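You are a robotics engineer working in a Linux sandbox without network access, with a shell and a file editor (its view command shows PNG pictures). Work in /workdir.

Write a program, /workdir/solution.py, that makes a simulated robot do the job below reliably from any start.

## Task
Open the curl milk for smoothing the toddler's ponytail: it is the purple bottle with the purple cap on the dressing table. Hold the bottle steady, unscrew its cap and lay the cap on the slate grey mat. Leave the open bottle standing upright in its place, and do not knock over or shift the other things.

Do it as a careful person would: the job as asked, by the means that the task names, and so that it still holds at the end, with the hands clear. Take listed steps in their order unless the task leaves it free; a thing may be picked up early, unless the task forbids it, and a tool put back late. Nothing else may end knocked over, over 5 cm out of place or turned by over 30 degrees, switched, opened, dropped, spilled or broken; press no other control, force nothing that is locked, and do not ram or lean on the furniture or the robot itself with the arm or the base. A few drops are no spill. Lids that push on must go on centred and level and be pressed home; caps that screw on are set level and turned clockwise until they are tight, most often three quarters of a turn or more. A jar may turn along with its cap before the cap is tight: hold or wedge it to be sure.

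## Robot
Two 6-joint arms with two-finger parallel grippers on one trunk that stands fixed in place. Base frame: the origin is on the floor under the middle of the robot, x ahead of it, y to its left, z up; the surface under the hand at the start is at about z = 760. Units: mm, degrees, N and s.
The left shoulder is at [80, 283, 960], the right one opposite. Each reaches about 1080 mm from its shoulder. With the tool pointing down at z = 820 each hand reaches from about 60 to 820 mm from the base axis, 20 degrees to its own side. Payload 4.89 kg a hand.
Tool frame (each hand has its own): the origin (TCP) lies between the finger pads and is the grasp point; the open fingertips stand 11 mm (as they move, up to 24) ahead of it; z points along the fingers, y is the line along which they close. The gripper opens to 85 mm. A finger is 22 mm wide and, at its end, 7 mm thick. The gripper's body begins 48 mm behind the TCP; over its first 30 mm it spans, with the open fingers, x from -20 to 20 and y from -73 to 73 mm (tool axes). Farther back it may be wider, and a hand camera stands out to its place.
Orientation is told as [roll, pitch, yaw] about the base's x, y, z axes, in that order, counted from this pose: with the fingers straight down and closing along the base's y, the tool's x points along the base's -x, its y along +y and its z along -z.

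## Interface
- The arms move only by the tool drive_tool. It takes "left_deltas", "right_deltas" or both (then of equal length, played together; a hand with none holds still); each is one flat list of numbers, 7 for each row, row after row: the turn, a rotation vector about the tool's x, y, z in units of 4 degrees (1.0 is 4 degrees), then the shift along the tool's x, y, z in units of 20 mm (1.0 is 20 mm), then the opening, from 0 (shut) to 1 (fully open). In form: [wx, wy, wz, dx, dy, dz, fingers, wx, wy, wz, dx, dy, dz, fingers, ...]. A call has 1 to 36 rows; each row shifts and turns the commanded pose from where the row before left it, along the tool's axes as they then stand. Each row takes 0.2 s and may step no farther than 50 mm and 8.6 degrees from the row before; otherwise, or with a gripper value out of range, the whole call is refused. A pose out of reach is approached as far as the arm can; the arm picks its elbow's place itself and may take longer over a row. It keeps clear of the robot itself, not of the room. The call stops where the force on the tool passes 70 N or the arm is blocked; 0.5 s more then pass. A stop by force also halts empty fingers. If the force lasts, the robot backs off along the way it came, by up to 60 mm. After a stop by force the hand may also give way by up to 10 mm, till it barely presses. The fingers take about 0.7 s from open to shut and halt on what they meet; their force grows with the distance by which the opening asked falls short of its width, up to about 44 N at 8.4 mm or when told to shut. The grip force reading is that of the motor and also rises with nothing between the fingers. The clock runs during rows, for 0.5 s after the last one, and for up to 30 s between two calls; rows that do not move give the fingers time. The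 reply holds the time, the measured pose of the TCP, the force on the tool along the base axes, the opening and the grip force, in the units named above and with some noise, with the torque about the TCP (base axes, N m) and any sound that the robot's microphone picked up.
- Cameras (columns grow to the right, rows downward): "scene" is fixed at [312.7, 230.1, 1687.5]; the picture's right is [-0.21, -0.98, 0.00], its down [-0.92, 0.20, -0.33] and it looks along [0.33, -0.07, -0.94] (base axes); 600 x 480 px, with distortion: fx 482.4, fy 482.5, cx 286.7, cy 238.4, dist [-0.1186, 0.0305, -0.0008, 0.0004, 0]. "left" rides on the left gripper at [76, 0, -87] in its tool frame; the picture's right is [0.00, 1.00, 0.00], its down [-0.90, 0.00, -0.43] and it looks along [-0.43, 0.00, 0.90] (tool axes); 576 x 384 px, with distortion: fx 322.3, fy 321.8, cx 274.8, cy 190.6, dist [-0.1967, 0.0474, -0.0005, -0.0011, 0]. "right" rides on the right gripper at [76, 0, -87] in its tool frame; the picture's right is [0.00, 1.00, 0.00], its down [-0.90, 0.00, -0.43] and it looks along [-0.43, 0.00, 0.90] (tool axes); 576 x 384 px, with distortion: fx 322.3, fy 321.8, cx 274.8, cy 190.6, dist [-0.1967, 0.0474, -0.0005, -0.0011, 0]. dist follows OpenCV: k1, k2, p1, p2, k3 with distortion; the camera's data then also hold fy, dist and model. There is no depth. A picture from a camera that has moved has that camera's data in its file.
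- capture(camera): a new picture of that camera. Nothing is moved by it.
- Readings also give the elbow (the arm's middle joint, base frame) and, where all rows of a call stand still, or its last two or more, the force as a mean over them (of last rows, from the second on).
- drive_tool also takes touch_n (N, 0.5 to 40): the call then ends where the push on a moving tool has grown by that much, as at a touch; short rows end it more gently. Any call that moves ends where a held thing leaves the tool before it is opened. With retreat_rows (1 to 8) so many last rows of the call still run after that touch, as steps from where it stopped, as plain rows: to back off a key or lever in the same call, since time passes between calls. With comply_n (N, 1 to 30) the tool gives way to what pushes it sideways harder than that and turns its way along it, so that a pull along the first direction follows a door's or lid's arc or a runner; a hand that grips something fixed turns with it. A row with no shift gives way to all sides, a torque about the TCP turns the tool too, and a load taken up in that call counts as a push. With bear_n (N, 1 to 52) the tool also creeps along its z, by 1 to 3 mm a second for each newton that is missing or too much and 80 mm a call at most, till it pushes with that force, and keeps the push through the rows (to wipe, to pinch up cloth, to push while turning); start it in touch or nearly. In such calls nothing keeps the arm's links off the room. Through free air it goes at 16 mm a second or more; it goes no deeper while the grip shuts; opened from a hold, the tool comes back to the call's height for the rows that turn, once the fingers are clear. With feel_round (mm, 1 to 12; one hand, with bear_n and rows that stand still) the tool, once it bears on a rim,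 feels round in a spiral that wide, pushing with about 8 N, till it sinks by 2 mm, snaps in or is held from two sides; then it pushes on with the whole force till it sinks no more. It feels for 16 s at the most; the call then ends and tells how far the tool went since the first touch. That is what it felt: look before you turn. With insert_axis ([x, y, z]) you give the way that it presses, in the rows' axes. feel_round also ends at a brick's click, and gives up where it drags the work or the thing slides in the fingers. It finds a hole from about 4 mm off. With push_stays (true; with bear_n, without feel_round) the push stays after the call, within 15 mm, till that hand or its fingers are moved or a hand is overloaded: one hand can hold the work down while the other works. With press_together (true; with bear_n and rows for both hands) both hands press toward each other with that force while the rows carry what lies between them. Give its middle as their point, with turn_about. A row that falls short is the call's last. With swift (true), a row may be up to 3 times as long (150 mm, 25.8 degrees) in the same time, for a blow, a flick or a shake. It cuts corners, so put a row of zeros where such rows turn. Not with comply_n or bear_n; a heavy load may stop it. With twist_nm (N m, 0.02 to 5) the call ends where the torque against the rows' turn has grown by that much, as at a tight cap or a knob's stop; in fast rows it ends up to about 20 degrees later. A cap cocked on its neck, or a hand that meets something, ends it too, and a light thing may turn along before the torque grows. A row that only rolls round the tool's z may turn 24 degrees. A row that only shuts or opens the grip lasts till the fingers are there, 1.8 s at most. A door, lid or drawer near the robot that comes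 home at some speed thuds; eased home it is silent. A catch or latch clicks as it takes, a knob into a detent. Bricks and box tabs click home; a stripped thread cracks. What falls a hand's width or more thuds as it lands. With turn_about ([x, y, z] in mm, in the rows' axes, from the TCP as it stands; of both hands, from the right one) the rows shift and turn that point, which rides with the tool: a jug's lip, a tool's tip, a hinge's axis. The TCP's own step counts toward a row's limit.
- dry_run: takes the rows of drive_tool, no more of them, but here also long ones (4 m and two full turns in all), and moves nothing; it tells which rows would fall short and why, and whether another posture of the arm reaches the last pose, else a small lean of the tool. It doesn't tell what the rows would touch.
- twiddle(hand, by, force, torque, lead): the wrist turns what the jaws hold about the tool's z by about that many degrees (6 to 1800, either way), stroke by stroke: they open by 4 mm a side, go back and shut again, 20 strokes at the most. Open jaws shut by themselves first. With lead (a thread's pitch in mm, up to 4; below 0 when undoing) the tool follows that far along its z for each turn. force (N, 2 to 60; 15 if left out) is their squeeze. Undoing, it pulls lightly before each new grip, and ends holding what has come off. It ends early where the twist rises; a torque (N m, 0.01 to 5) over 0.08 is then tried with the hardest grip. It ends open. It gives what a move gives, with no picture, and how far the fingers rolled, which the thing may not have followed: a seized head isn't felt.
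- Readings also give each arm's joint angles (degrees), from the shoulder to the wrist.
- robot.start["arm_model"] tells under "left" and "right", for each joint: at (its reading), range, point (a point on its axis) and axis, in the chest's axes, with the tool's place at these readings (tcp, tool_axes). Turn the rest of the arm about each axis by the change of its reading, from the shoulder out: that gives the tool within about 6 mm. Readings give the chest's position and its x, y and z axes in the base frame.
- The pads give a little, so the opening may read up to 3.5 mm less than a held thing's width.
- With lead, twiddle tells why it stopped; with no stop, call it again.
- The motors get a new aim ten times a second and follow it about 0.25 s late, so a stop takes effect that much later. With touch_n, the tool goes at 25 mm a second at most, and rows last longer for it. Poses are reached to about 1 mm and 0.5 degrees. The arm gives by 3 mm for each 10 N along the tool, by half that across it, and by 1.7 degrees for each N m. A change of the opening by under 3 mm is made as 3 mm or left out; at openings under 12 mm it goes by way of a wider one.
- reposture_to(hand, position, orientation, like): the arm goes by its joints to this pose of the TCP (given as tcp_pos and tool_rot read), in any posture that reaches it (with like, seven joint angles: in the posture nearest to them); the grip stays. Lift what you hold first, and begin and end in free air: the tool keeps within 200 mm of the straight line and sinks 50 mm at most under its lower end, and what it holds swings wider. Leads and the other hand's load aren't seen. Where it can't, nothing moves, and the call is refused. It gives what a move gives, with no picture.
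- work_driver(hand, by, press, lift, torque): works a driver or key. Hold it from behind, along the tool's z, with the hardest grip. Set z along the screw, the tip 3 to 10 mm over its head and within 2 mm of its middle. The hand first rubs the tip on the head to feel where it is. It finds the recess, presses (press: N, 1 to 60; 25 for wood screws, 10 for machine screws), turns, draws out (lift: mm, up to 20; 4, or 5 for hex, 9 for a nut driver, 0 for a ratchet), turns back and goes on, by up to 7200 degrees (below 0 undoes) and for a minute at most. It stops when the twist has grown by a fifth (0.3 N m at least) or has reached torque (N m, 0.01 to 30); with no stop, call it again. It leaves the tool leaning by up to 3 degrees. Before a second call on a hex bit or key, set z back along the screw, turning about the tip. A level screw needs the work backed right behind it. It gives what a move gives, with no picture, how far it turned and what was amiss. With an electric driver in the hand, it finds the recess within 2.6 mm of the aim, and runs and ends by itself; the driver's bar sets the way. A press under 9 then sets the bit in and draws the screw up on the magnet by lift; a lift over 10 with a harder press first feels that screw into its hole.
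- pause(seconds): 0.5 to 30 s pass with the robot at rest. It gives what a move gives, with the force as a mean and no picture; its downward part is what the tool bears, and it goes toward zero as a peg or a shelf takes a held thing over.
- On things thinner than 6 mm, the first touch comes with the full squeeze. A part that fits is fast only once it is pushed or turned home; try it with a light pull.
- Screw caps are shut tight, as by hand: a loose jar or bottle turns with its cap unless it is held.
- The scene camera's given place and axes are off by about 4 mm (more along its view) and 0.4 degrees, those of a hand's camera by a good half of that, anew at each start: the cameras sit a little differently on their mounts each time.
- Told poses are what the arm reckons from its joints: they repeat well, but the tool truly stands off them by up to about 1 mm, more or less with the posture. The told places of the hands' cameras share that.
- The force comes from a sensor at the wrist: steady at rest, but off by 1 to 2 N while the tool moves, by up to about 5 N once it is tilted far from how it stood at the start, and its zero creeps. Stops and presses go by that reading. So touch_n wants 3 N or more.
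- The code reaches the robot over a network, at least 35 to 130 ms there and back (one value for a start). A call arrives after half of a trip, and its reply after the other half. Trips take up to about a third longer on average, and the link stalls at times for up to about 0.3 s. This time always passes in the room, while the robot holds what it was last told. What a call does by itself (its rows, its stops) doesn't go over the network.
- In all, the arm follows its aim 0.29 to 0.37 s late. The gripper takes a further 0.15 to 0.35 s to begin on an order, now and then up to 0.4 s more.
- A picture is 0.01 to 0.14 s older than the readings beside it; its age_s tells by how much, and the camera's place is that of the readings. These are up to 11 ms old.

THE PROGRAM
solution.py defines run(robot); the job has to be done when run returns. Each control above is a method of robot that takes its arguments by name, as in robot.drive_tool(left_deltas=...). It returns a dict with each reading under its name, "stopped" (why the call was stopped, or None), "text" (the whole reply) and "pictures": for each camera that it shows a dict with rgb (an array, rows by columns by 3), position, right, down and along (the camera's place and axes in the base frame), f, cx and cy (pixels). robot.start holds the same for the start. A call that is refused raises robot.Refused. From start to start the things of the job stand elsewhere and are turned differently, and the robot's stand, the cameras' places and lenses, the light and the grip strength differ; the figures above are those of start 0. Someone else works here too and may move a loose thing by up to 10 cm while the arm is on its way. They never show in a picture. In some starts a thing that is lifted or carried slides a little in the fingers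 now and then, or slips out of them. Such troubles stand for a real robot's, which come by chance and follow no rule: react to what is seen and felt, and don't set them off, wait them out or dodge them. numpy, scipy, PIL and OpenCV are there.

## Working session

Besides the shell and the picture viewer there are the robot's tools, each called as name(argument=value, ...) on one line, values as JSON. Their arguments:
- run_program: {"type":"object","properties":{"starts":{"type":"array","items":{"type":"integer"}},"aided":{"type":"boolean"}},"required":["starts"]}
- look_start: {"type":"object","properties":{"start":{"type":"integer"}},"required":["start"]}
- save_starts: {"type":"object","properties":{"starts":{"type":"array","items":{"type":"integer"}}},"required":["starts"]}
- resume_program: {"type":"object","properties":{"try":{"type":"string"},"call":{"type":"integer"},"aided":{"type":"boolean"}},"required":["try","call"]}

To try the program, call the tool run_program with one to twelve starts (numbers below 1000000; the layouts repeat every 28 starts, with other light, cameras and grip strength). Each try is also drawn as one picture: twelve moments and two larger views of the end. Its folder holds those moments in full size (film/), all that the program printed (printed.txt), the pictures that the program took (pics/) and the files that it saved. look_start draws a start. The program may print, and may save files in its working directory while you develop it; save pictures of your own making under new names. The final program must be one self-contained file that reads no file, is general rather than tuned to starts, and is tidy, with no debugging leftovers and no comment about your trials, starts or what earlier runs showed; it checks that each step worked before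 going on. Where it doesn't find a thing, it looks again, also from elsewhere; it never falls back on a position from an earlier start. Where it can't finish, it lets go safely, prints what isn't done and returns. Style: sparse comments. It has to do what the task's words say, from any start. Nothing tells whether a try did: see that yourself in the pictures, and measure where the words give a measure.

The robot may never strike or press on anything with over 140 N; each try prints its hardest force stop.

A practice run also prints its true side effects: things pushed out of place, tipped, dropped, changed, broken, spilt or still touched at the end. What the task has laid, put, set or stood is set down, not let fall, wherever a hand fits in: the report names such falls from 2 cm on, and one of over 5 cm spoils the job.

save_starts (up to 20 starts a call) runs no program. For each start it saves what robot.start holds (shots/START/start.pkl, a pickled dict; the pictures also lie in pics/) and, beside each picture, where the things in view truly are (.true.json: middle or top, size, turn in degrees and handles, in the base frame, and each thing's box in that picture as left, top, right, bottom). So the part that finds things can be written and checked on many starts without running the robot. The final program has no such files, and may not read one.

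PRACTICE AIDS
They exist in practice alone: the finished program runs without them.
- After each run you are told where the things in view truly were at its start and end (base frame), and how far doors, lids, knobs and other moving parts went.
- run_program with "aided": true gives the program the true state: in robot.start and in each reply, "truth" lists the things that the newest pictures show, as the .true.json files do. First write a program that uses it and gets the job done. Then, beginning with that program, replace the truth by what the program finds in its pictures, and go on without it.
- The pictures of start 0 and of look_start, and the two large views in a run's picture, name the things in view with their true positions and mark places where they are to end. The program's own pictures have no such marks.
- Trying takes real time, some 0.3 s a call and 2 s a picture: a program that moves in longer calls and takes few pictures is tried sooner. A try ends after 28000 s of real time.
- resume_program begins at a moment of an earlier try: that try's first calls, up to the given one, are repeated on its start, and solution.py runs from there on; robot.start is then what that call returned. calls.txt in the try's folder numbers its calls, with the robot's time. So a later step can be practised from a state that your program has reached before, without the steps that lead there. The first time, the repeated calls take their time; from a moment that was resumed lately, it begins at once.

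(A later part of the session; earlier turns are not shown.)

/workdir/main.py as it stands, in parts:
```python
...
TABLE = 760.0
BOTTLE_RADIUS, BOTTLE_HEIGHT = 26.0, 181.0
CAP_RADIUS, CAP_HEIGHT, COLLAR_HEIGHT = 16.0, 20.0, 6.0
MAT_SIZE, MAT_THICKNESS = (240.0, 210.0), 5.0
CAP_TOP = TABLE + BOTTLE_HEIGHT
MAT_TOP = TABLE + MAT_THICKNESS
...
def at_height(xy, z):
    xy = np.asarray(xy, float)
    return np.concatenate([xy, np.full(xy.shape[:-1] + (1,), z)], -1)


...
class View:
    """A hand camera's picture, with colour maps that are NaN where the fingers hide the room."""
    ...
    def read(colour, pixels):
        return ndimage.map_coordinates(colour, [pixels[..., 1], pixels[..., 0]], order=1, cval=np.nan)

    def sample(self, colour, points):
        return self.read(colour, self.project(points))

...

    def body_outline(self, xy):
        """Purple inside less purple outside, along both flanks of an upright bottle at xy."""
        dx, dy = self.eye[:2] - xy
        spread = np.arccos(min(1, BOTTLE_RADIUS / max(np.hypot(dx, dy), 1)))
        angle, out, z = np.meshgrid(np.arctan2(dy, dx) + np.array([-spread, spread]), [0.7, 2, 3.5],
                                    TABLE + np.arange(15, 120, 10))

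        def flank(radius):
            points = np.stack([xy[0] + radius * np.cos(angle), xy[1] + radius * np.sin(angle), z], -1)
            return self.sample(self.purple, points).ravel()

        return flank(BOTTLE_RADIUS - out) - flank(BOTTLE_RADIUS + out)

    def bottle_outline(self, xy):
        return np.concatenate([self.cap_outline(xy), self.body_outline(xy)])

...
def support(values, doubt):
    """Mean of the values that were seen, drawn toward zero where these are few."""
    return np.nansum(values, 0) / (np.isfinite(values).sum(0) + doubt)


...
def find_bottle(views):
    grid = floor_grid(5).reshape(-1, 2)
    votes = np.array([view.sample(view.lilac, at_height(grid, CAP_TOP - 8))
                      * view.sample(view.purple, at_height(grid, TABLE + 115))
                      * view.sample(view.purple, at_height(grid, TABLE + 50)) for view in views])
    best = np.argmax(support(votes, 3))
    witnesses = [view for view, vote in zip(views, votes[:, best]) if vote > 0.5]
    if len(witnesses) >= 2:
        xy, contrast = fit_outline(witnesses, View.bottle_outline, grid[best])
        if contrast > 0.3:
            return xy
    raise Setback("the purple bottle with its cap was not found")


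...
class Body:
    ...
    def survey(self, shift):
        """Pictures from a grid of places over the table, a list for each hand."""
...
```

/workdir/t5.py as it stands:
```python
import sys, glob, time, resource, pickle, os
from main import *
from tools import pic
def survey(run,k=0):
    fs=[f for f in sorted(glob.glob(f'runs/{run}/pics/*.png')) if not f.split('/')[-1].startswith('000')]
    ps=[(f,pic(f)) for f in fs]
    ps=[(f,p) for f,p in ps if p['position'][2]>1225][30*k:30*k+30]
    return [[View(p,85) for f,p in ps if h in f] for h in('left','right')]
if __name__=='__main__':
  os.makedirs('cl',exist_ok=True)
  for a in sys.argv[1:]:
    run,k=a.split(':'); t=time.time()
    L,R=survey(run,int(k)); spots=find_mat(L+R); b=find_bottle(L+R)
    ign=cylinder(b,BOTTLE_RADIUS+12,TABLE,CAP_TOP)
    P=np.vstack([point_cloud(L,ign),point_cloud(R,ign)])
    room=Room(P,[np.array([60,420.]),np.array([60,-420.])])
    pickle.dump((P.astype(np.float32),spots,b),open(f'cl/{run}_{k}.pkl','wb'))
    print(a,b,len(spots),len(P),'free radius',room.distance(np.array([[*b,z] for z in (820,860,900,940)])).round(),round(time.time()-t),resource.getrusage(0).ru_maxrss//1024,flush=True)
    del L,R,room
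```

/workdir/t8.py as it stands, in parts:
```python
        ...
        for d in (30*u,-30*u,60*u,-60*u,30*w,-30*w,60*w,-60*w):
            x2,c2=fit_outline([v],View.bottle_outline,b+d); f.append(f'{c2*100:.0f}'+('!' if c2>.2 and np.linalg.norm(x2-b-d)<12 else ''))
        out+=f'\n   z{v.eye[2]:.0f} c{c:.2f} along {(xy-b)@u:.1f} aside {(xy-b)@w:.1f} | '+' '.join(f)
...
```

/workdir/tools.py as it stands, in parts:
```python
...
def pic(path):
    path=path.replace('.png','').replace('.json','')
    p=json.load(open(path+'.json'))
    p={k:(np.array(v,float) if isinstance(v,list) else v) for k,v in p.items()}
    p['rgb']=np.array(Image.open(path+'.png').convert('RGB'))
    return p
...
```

View /workdir/pics/v.png

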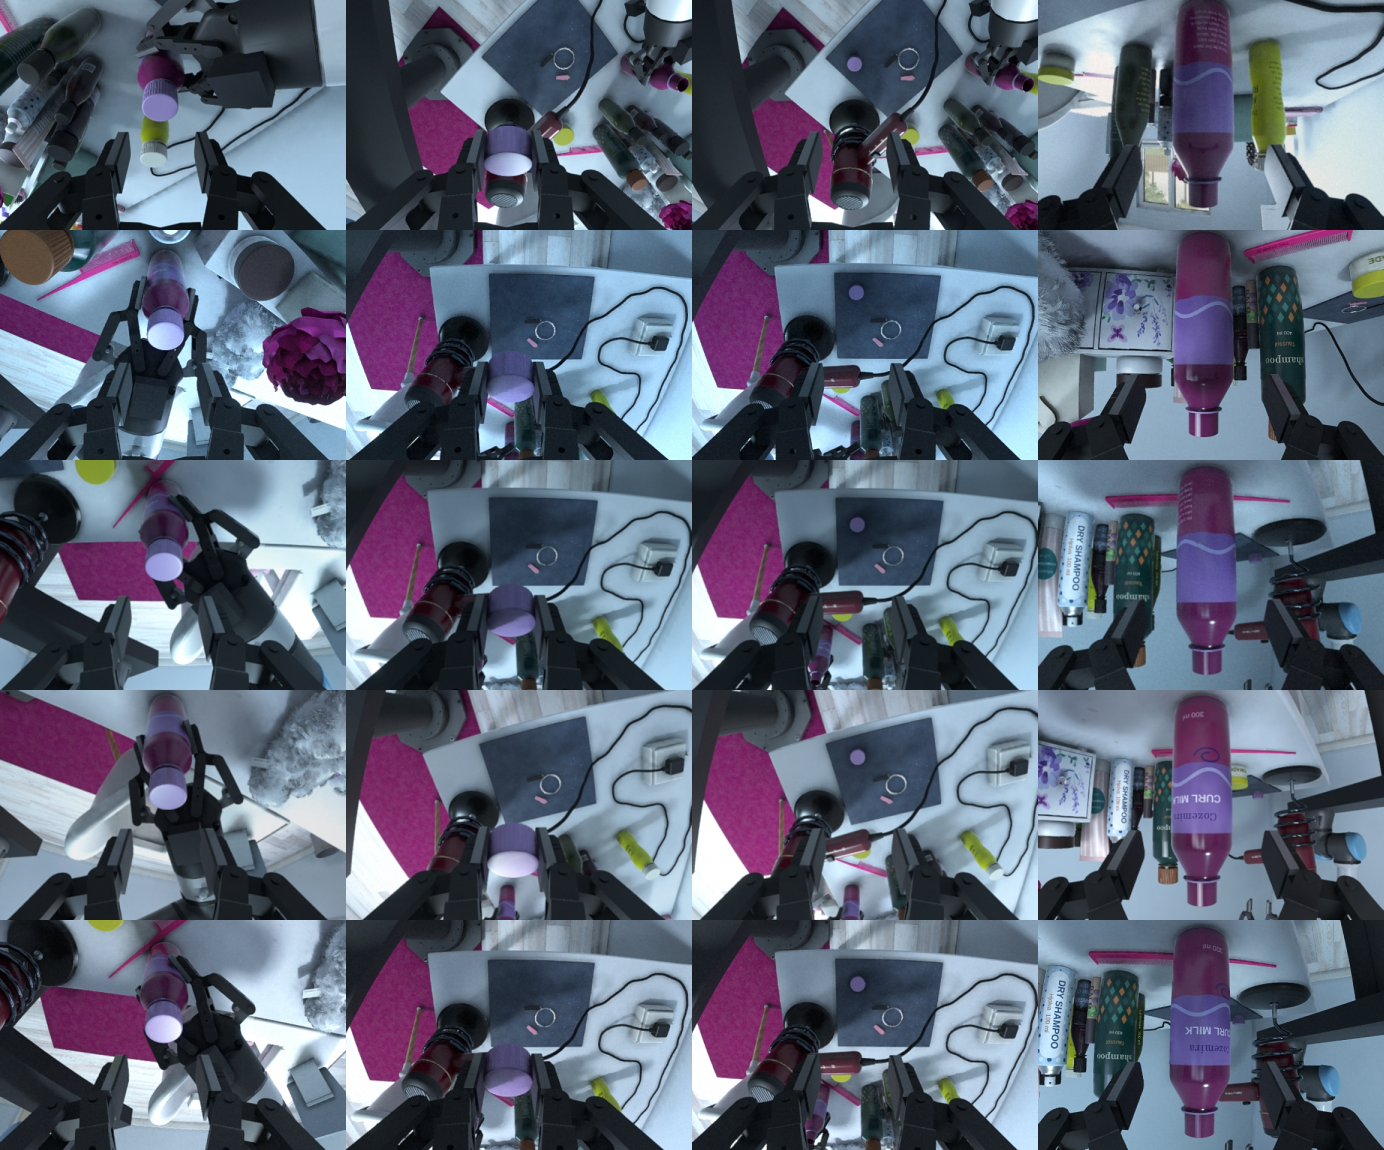

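```bash
cd /workdir && cat > t9.py <<'E'
import glob,sys,time
from main import *
from tools import *
np.set_printoptions(suppress=True,precision=1,linewidth=200)
T={'005_start7':(745,162),'006_start100':(683,-152),'006_start101':(763,-131),'006_start102':(727,84),'006_start103':(581,-170),'006_start104':(701,112),'006_start105':(699,-239),'006_start106':(623,-181),'006_start107':(571,-171),'006_start108':(606,-220),'006_start109':(700,-164),'006_start110':(629,-221)}
for run,b in list(T.items())[int(sys.argv[1])::2]:
    b=np.array(b,float)
    fs=[f for f in sorted(glob.glob(f'runs/{run}/pics/*.png')) if not f.split('/')[-1].startswith('000')]
    ps=[pic(f) for f in fs]; side=[p for p in ps if abs(p['along'][2])<0.3][:5]
    out=run[4:]
    for p in side:
        v=View(p,85); t=time.time()
        D=3*np.array(list(product(range(-25,26),repeat=2))); C=np.array([support(v.bottle_outline(b+d),10) for d in D]); r=np.linalg.norm(D,axis=1)
        out+=f' | best r{r[C.argmax()]:.0f} c{C.max():.2f} far {C[r>22].max():.2f}'
    print(out,round(time.time()-t,1),flush=True)
E
(python t9.py 0 > a.txt & python t9.py 1 > b.txt; wait); cat a.txt b.txt
```

```text
start7 | best r11 c0.31 far 0.24 | best r4 c0.52 far 0.31 | best r4 c0.48 far 0.33 | best r96 c0.48 far 0.48 | best r0 c0.60 far 0.51 0.7
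start101 | best r3 c0.67 far 0.17 | best r9 c0.63 far 0.41 | best r3 c0.47 far 0.31 | best r100 c0.56 far 0.56 | best r3 c0.67 far 0.50 0.8
start103 | best r4 c0.55 far 0.20 | best r6 c0.43 far 0.36 | best r4 c0.56 far 0.35 | best r6 c0.46 far 0.45 | best r4 c0.61 far 0.55 0.7
start105 | best r3 c0.62 far 0.21 | best r3 c0.52 far 0.38 | best r0 c0.54 far 0.32 | best r3 c0.51 far 0.41 | best r0 c0.78 far 0.55 0.7
start107 | best r4 c0.70 far 0.19 | best r3 c0.58 far 0.39 | best r7 c0.47 far 0.34 | best r62 c0.42 far 0.42 | best r3 c0.62 far 0.55 0.8
start109 | best r9 c0.70 far 0.27 | best r0 c0.53 far 0.37 | best r0 c0.44 far 0.36 | best r37 c0.42 far 0.42 | best r0 c0.64 far 0.53 0.9
start100 | best r7 c0.50 far 0.20 | best r9 c0.31 far 0.25 | best r3 c0.54 far 0.30 | best r7 c0.46 far 0.39 | best r0 c0.57 far 0.48 0.7
start102 | best r7 c0.57 far 0.25 | best r26 c0.41 far 0.41 | best r7 c0.65 far 0.25 | best r7 c0.46 far 0.32 | best r6 c0.48 far 0.30 1.0
start104 | best r31 c0.31 far 0.31 | best r19 c0.39 far 0.34 | best r4 c0.29 far 0.27 | best r7 c0.30 far 0.28 | best r17 c0.38 far 0.35 0.7
start106 | best r3 c0.59 far 0.21 | best r4 c0.55 far 0.40 | best r3 c0.48 far 0.33 | best r4 c0.49 far 0.38 | best r4 c0.63 far 0.52 0.7
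start108 | best r11 c0.52 far 0.30 | best r7 c0.36 far 0.27 | best r3 c0.58 far 0.37 | best r0 c0.57 far 0.44 | best r0 c0.56 far 0.45 0.7
start110 | best r3 c0.69 far 0.18 | best r0 c0.63 far 0.42 | best r9 c0.51 far 0.34 | best r6 c0.49 far 0.44 | best r6 c0.58 far 0.47 0.7
```

```bash
cd /workdir && cat > t10.py <<'E'
import glob,sys,time
from main import *
from tools import *
np.set_printoptions(suppress=True,precision=1,linewidth=200)
T={'005_start7':(745,162),'006_start100':(683,-152),'006_start101':(763,-131),'006_start102':(727,84),'006_start103':(581,-170),'006_start104':(701,112),'006_start105':(699,-239),'006_start106':(623,-181),'006_start107':(571,-171),'006_start108':(606,-220),'006_start109':(700,-164),'006_start110':(629,-221)}
# measured profile
prof=[]
for run,b in T.items():
    b=np.array(b,float)
    fs=[f for f in sorted(glob.glob(f'runs/{run}/pics/*.png')) if not f.split('/')[-1].startswith('000')]
    ps=[pic(f) for f in fs]; side=[p for p in ps if abs(p['along'][2])<0.3 and 870<p['position'][2]<890][:1]
    for p in side:
        v=View(p,85); u=b-v.eye[:2]; d=np.linalg.norm(u); u/=d; w=np.array([-u[1],u[0]]); row=[]
        for z in range(5,185,5):
            s=np.arange(-34,34,.25); m=v.sample(v.purple,at_height(b+s[:,None]*w,TABLE+z)); h=np.nansum(m)*.125
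            row.append(h*d/np.hypot(h,d))
        prof.append(row)
print(np.c_[range(5,185,5),np.percentile(prof,[25,50,75],0).T].T)
E
python t10.py
```

```text
[[  5.   10.   15.   20.   25.   30.   35.   40.   45.   50.   55.   60.   65.   70.   75.   80.   85.   90.   95.  100.  105.  110.  115.  120.  125.  130.  135.  140.  145.  150.  155.  160.
  165.  170.  175.  180. ]
 [ 24.7  24.9  25.5  26.   26.1  25.7  25.4  25.3  25.4  25.6  25.2  23.8  22.9  22.6  23.3  26.2  25.9  25.   26.   26.2  26.1  26.   26.   24.9  23.7  23.2  21.2  20.5  17.9  14.4  13.6  14.2
   13.9  15.9  15.8  15. ]
 [ 25.1  25.1  25.8  27.6  27.1  25.9  25.6  25.6  25.9  25.6  25.8  24.7  24.3  22.9  24.7  26.4  26.2  26.1  26.2  26.4  26.2  26.1  26.   25.5  25.3  24.5  22.9  20.9  18.3  15.6  14.   14.4
   15.   16.   15.9  15.7]
 [ 25.3  25.4  28.3  30.2  29.1  26.1  25.9  26.   26.1  26.1  26.4  25.7  24.6  24.6  26.8  27.   26.5  26.6  27.2  27.9  27.2  27.4  26.4  25.9  25.6  25.   23.4  21.3  19.3  16.1  14.5  14.7
   16.   16.1  16.   15.9]]
```

```bash
cd /workdir && python - <<'E'
s=open('main.py').read()
a=s.index('    def body_outline(self, xy):'); b=s.index('    def bottle_outline(self, xy):')
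s=s[:a]+'''    def body_outline(self, xy):
        """Purple inside less purple outside, on the weaker flank at each height of an upright bottle at xy."""
        side, out, height = np.meshgrid([-1, 1], [1, 2.5, 4], np.arange(10, BOTTLE_HEIGHT, 6), indexing="ij")
        radius = np.interp(height, *zip(*BOTTLE_PROFILE))
        dx, dy = self.eye[:2] - xy
        angle = np.arctan2(dy, dx) + side * np.arccos(radius / max(np.hypot(dx, dy), BOTTLE_RADIUS))

        def flank(at):
            points = np.stack([xy[0] + at * np.cos(angle), xy[1] + at * np.sin(angle), TABLE + height], -1)
            return self.sample(self.purple, points)

        return (flank(radius - out) - flank(radius + out)).min(0).ravel()

'''+s[b:]
s=s.replace('''CAP_RADIUS, CAP_HEIGHT, COLLAR_HEIGHT = 16.0, 20.0, 6.0
''','''CAP_RADIUS, CAP_HEIGHT, COLLAR_HEIGHT = 16.0, 20.0, 6.0
BOTTLE_PROFILE = ((122, BOTTLE_RADIUS), (136, 23), (153, 14), (162, CAP_RADIUS))
''')
open('main.py','w').write(s)
E
sed -e 's/View.bottle_outline/View.body_outline/g' -e "s/c2>.2 and/c2>.25 and/" t8.py > t8b.py
(python t8b.py 0 > a.txt & python t8b.py 1 > b.txt; wait); cat a.txt b.txt | grep -v bare
cat > t11.py <<'E'
from t5 import *
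T={'005_start7':(745,162),'006_start100':(683,-152),'006_start101':(763,-131),'006_start102':(727,84),'006_start103':(581,-170),'006_start104':(701,112),'006_start105':(699,-239),'006_start106':(623,-181),'006_start107':(571,-171),'006_start108':(606,-220),'006_start109':(700,-164),'006_start110':(629,-221),'006_start111':(580,-201)}
import main
f=main.fit_outline
def g(*a):
    r=f(*a); print(len(a[0]),round(r[1],2),end=' '); return r
main.fit_outline=g
for run,b in T.items():
    L,R=survey(run); print(run,(find_bottle(L+R)-b).round(1))
E
python t11.py
```

```text
005_start7
   z1014 c0.31 along 0.8 aside -1.3 | 17 24 8 38! -0 -0 0 0
   z949 c0.59 along -1.0 aside -1.7 | 38 41 9 16 -1 0 0 0
   z884 c0.59 along -0.1 aside -0.3 | 27 19 5 1 0 0 0 0
   z868 c0.55 along -2.1 aside -0.8 | 26 19 5 1 -0 0 0 0
   z851 c0.55 along -1.4 aside -0.4 | 2 1 -1 0 0 0 0 0
006_start101
   z1014 c0.62 along 4.2 aside 1.3 | 55 28! 16 41! 1 0 0 0
   z949 c0.71 along -1.5 aside 1.1 | 51 46 11 7 0 -0 -3 0
   z885 c0.71 along -0.3 aside 1.3 | 42 36 3 6 0 0 0 0
   z868 c0.72 along 0.8 aside 1.3 | 33 6 1 5 0 0 0 0
   z852 c0.66 along 0.6 aside 1.5 | 27 4 1 17 0 0 -0 0
006_start103
   z1005 c0.69 along 0.9 aside 2.2 | 34! 43 17 49! 0 -4 -0 0
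   z939 c0.81 along -0.8 aside 1.8 | 41 40! 10 12 0 0 1 0
   z874 c0.76 along 2.2 aside 1.8 | 37 32 1 3 0 0 0 2
   z858 c0.72 along 0.7 aside 2.0 | 4 4 1 6 0 0 0 4
   z842 c0.65 along 0.4 aside 2.0 | 9 6 0 12 0 0 0 4
006_start105
   z1005 c0.72 along -3.9 aside -0.4 | 31! 49 16 47! 0 -1 0 0
   z940 c0.73 along -0.7 aside -0.3 | 32! 38! 9 15 -1 0 0 0
   z875 c0.75 along 1.7 aside -0.1 | 40 28 3 3 0 0 0 0
   z858 c0.71 along 2.6 aside -0.2 | 24 6 2 5 0 2 0 0
   z842 c0.71 along 2.0 aside -0.2 | 3 8 1 9 0 0 0 0
006_start107
   z1004 c0.69 along 1.6 aside -2.6 | 26! 43 14 51! 0 -0 11 0
   z939 c0.78 along -1.2 aside -2.5 | 30! 47 9 12 -2 -0 5 0
   z874 c0.72 along 0.6 aside -2.1 | 31! 27 2 3 -0 -0 0 0
   z857 c0.73 along 2.3 aside -2.5 | 20 3 2 7 2 0 0 0
   z841 c0.66 along 2.2 aside -2.5 | 22 7 1 13 0 0 0 2
006_start109
   z1004 c0.48 along 2.9 aside 0.2 | 35! 25 16 44! 0 -2 0 0
   z939 c0.72 along -0.9 aside -0.4 | 41 36! 6 14 0 0 0 -0
   z874 c0.67 along 1.6 aside -0.1 | 33 35 1 3 0 0 0 0
   z858 c0.63 along 1.3 aside -0.2 | 29 5 4 4 0 0 0 0
   z841 c0.62 along 3.2 aside 0.0 | 22 7 7 0 0 0 0 0
006_start100
   z1004 c0.62 along -7.2 aside 0.8 | 28 36! 17 43! 0 -1 0 0
   z939 c0.55 along -5.3 aside 0.6 | 27 34! 12 8 -0 0 0 0
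   z874 c0.62 along 0.2 aside 0.7 | 29 26! 2 6 0 0 0 0
   z858 c0.60 along 1.5 aside 1.3 | 8 20 3 5 0 0 0 0
   z842 c0.61 along -1.1 aside 0.8 | 1 10 1 9 0 0 3 0
006_start102
   z994 c0.50 along -5.5 aside 2.7 | 19 42 16 37 0 0 2 0
   z929 c0.46 along -3.3 aside 3.2 | 22 34 10 6 0 0 0 0
   z1014 c0.55 along -1.1 aside 2.5 | 27 34! 13 38! 0 0 0 -0
   z949 c0.50 along -2.0 aside 3.0 | 19 29 5 13 -0 -1 0 -1
   z884 c0.42 along 1.2 aside 4.1 | 28 22 9 15 0 0 0 -1
006_start104
   z1005 c0.31 along -5.1 aside -0.6 | 14 25 4 33! 0 0 0 0
   z940 c0.53 along -0.1 aside -0.3 | 38 27 5 9 -0 -1 0 0
   z1014 c0.41 along -2.6 aside 0.1 | 32 27! 8 44! 0 0 0 0
   z1004 c0.45 along -0.3 aside 0.1 | 35 29! 6 41! 0 0 0 0
   z940 c0.63 along 3.4 aside -0.1 | 46! 24 9 9 -0 0 0 0
006_start106
   z1004 c0.68 along 1.2 aside -3.6 | 45 29! 17 46! 0 -0 0 0
   z939 c0.67 along 0.3 aside -3.7 | 39 40! 12 11 0 0 -0 0
   z874 c0.71 along 0.9 aside -3.6 | 36 30 1 6 -0 0 0 0
   z857 c0.67 along 1.1 aside -3.5 | 25 13 2 6 0 0 0 0
   z842 c0.68 along 2.2 aside -3.9 | 2 13 -0 12 0 1 0 0
006_start108
   z1004 c0.66 along -7.0 aside -0.7 | 29! 54 21 45! 1 0 0 0
   z939 c0.66 along -6.3 aside -0.5 | 22 41 10 5 -1 -0 -0 0
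   z873 c0.62 along -0.6 aside -0.5 | 31 36 4 4 0 0 0 -0
   z858 c0.56 along 1.2 aside -0.1 | 3 7 2 2 0 0 0 0
   z841 c0.48 along -1.2 aside -0.2 | 2 7 -0 1 0 0 0 0
006_start110
   z1004 c0.73 along -6.4 aside 0.7 | 32 46! 19 47! 0 1 0 0
   z940 c0.73 along -4.4 aside 0.9 | 31 49 10 17 0 0 1 0
   z874 c0.77 along -0.9 aside 1.1 | 30 40 2 4 -0 0 0 0
   z858 c0.74 along -1.6 aside 0.8 | 18 1 2 4 0 0 0 0
   z841 c0.69 along -1.2 aside 1.1 | 4 5 2 9 0 3 0 0
14 0.53 005_start7 [ 0.6 -1.7]
15 0.54 006_start100 [-4.3 -2.7]
11 0.61 006_start101 [0.7 2. ]
13 0.53 006_start102 [0.3 1.7]
13 0.48 006_start103 [-1.   0.7]
13 0.41 006_start104 [-0.7  0. ]
12 0.62 006_start105 [-0.3 -2. ]
15 0.55 006_start106 [ 1.4 -3. ]
13 0.5 006_start107 [ 1.3 -1.7]
8 0.6 006_start108 [-5.3 -1. ]
13 0.51 006_start109 [5.  1.3]
13 0.59 006_start110 [-2.3  0.3]
12 0.5 006_start111 [-3.7  3.1]
```

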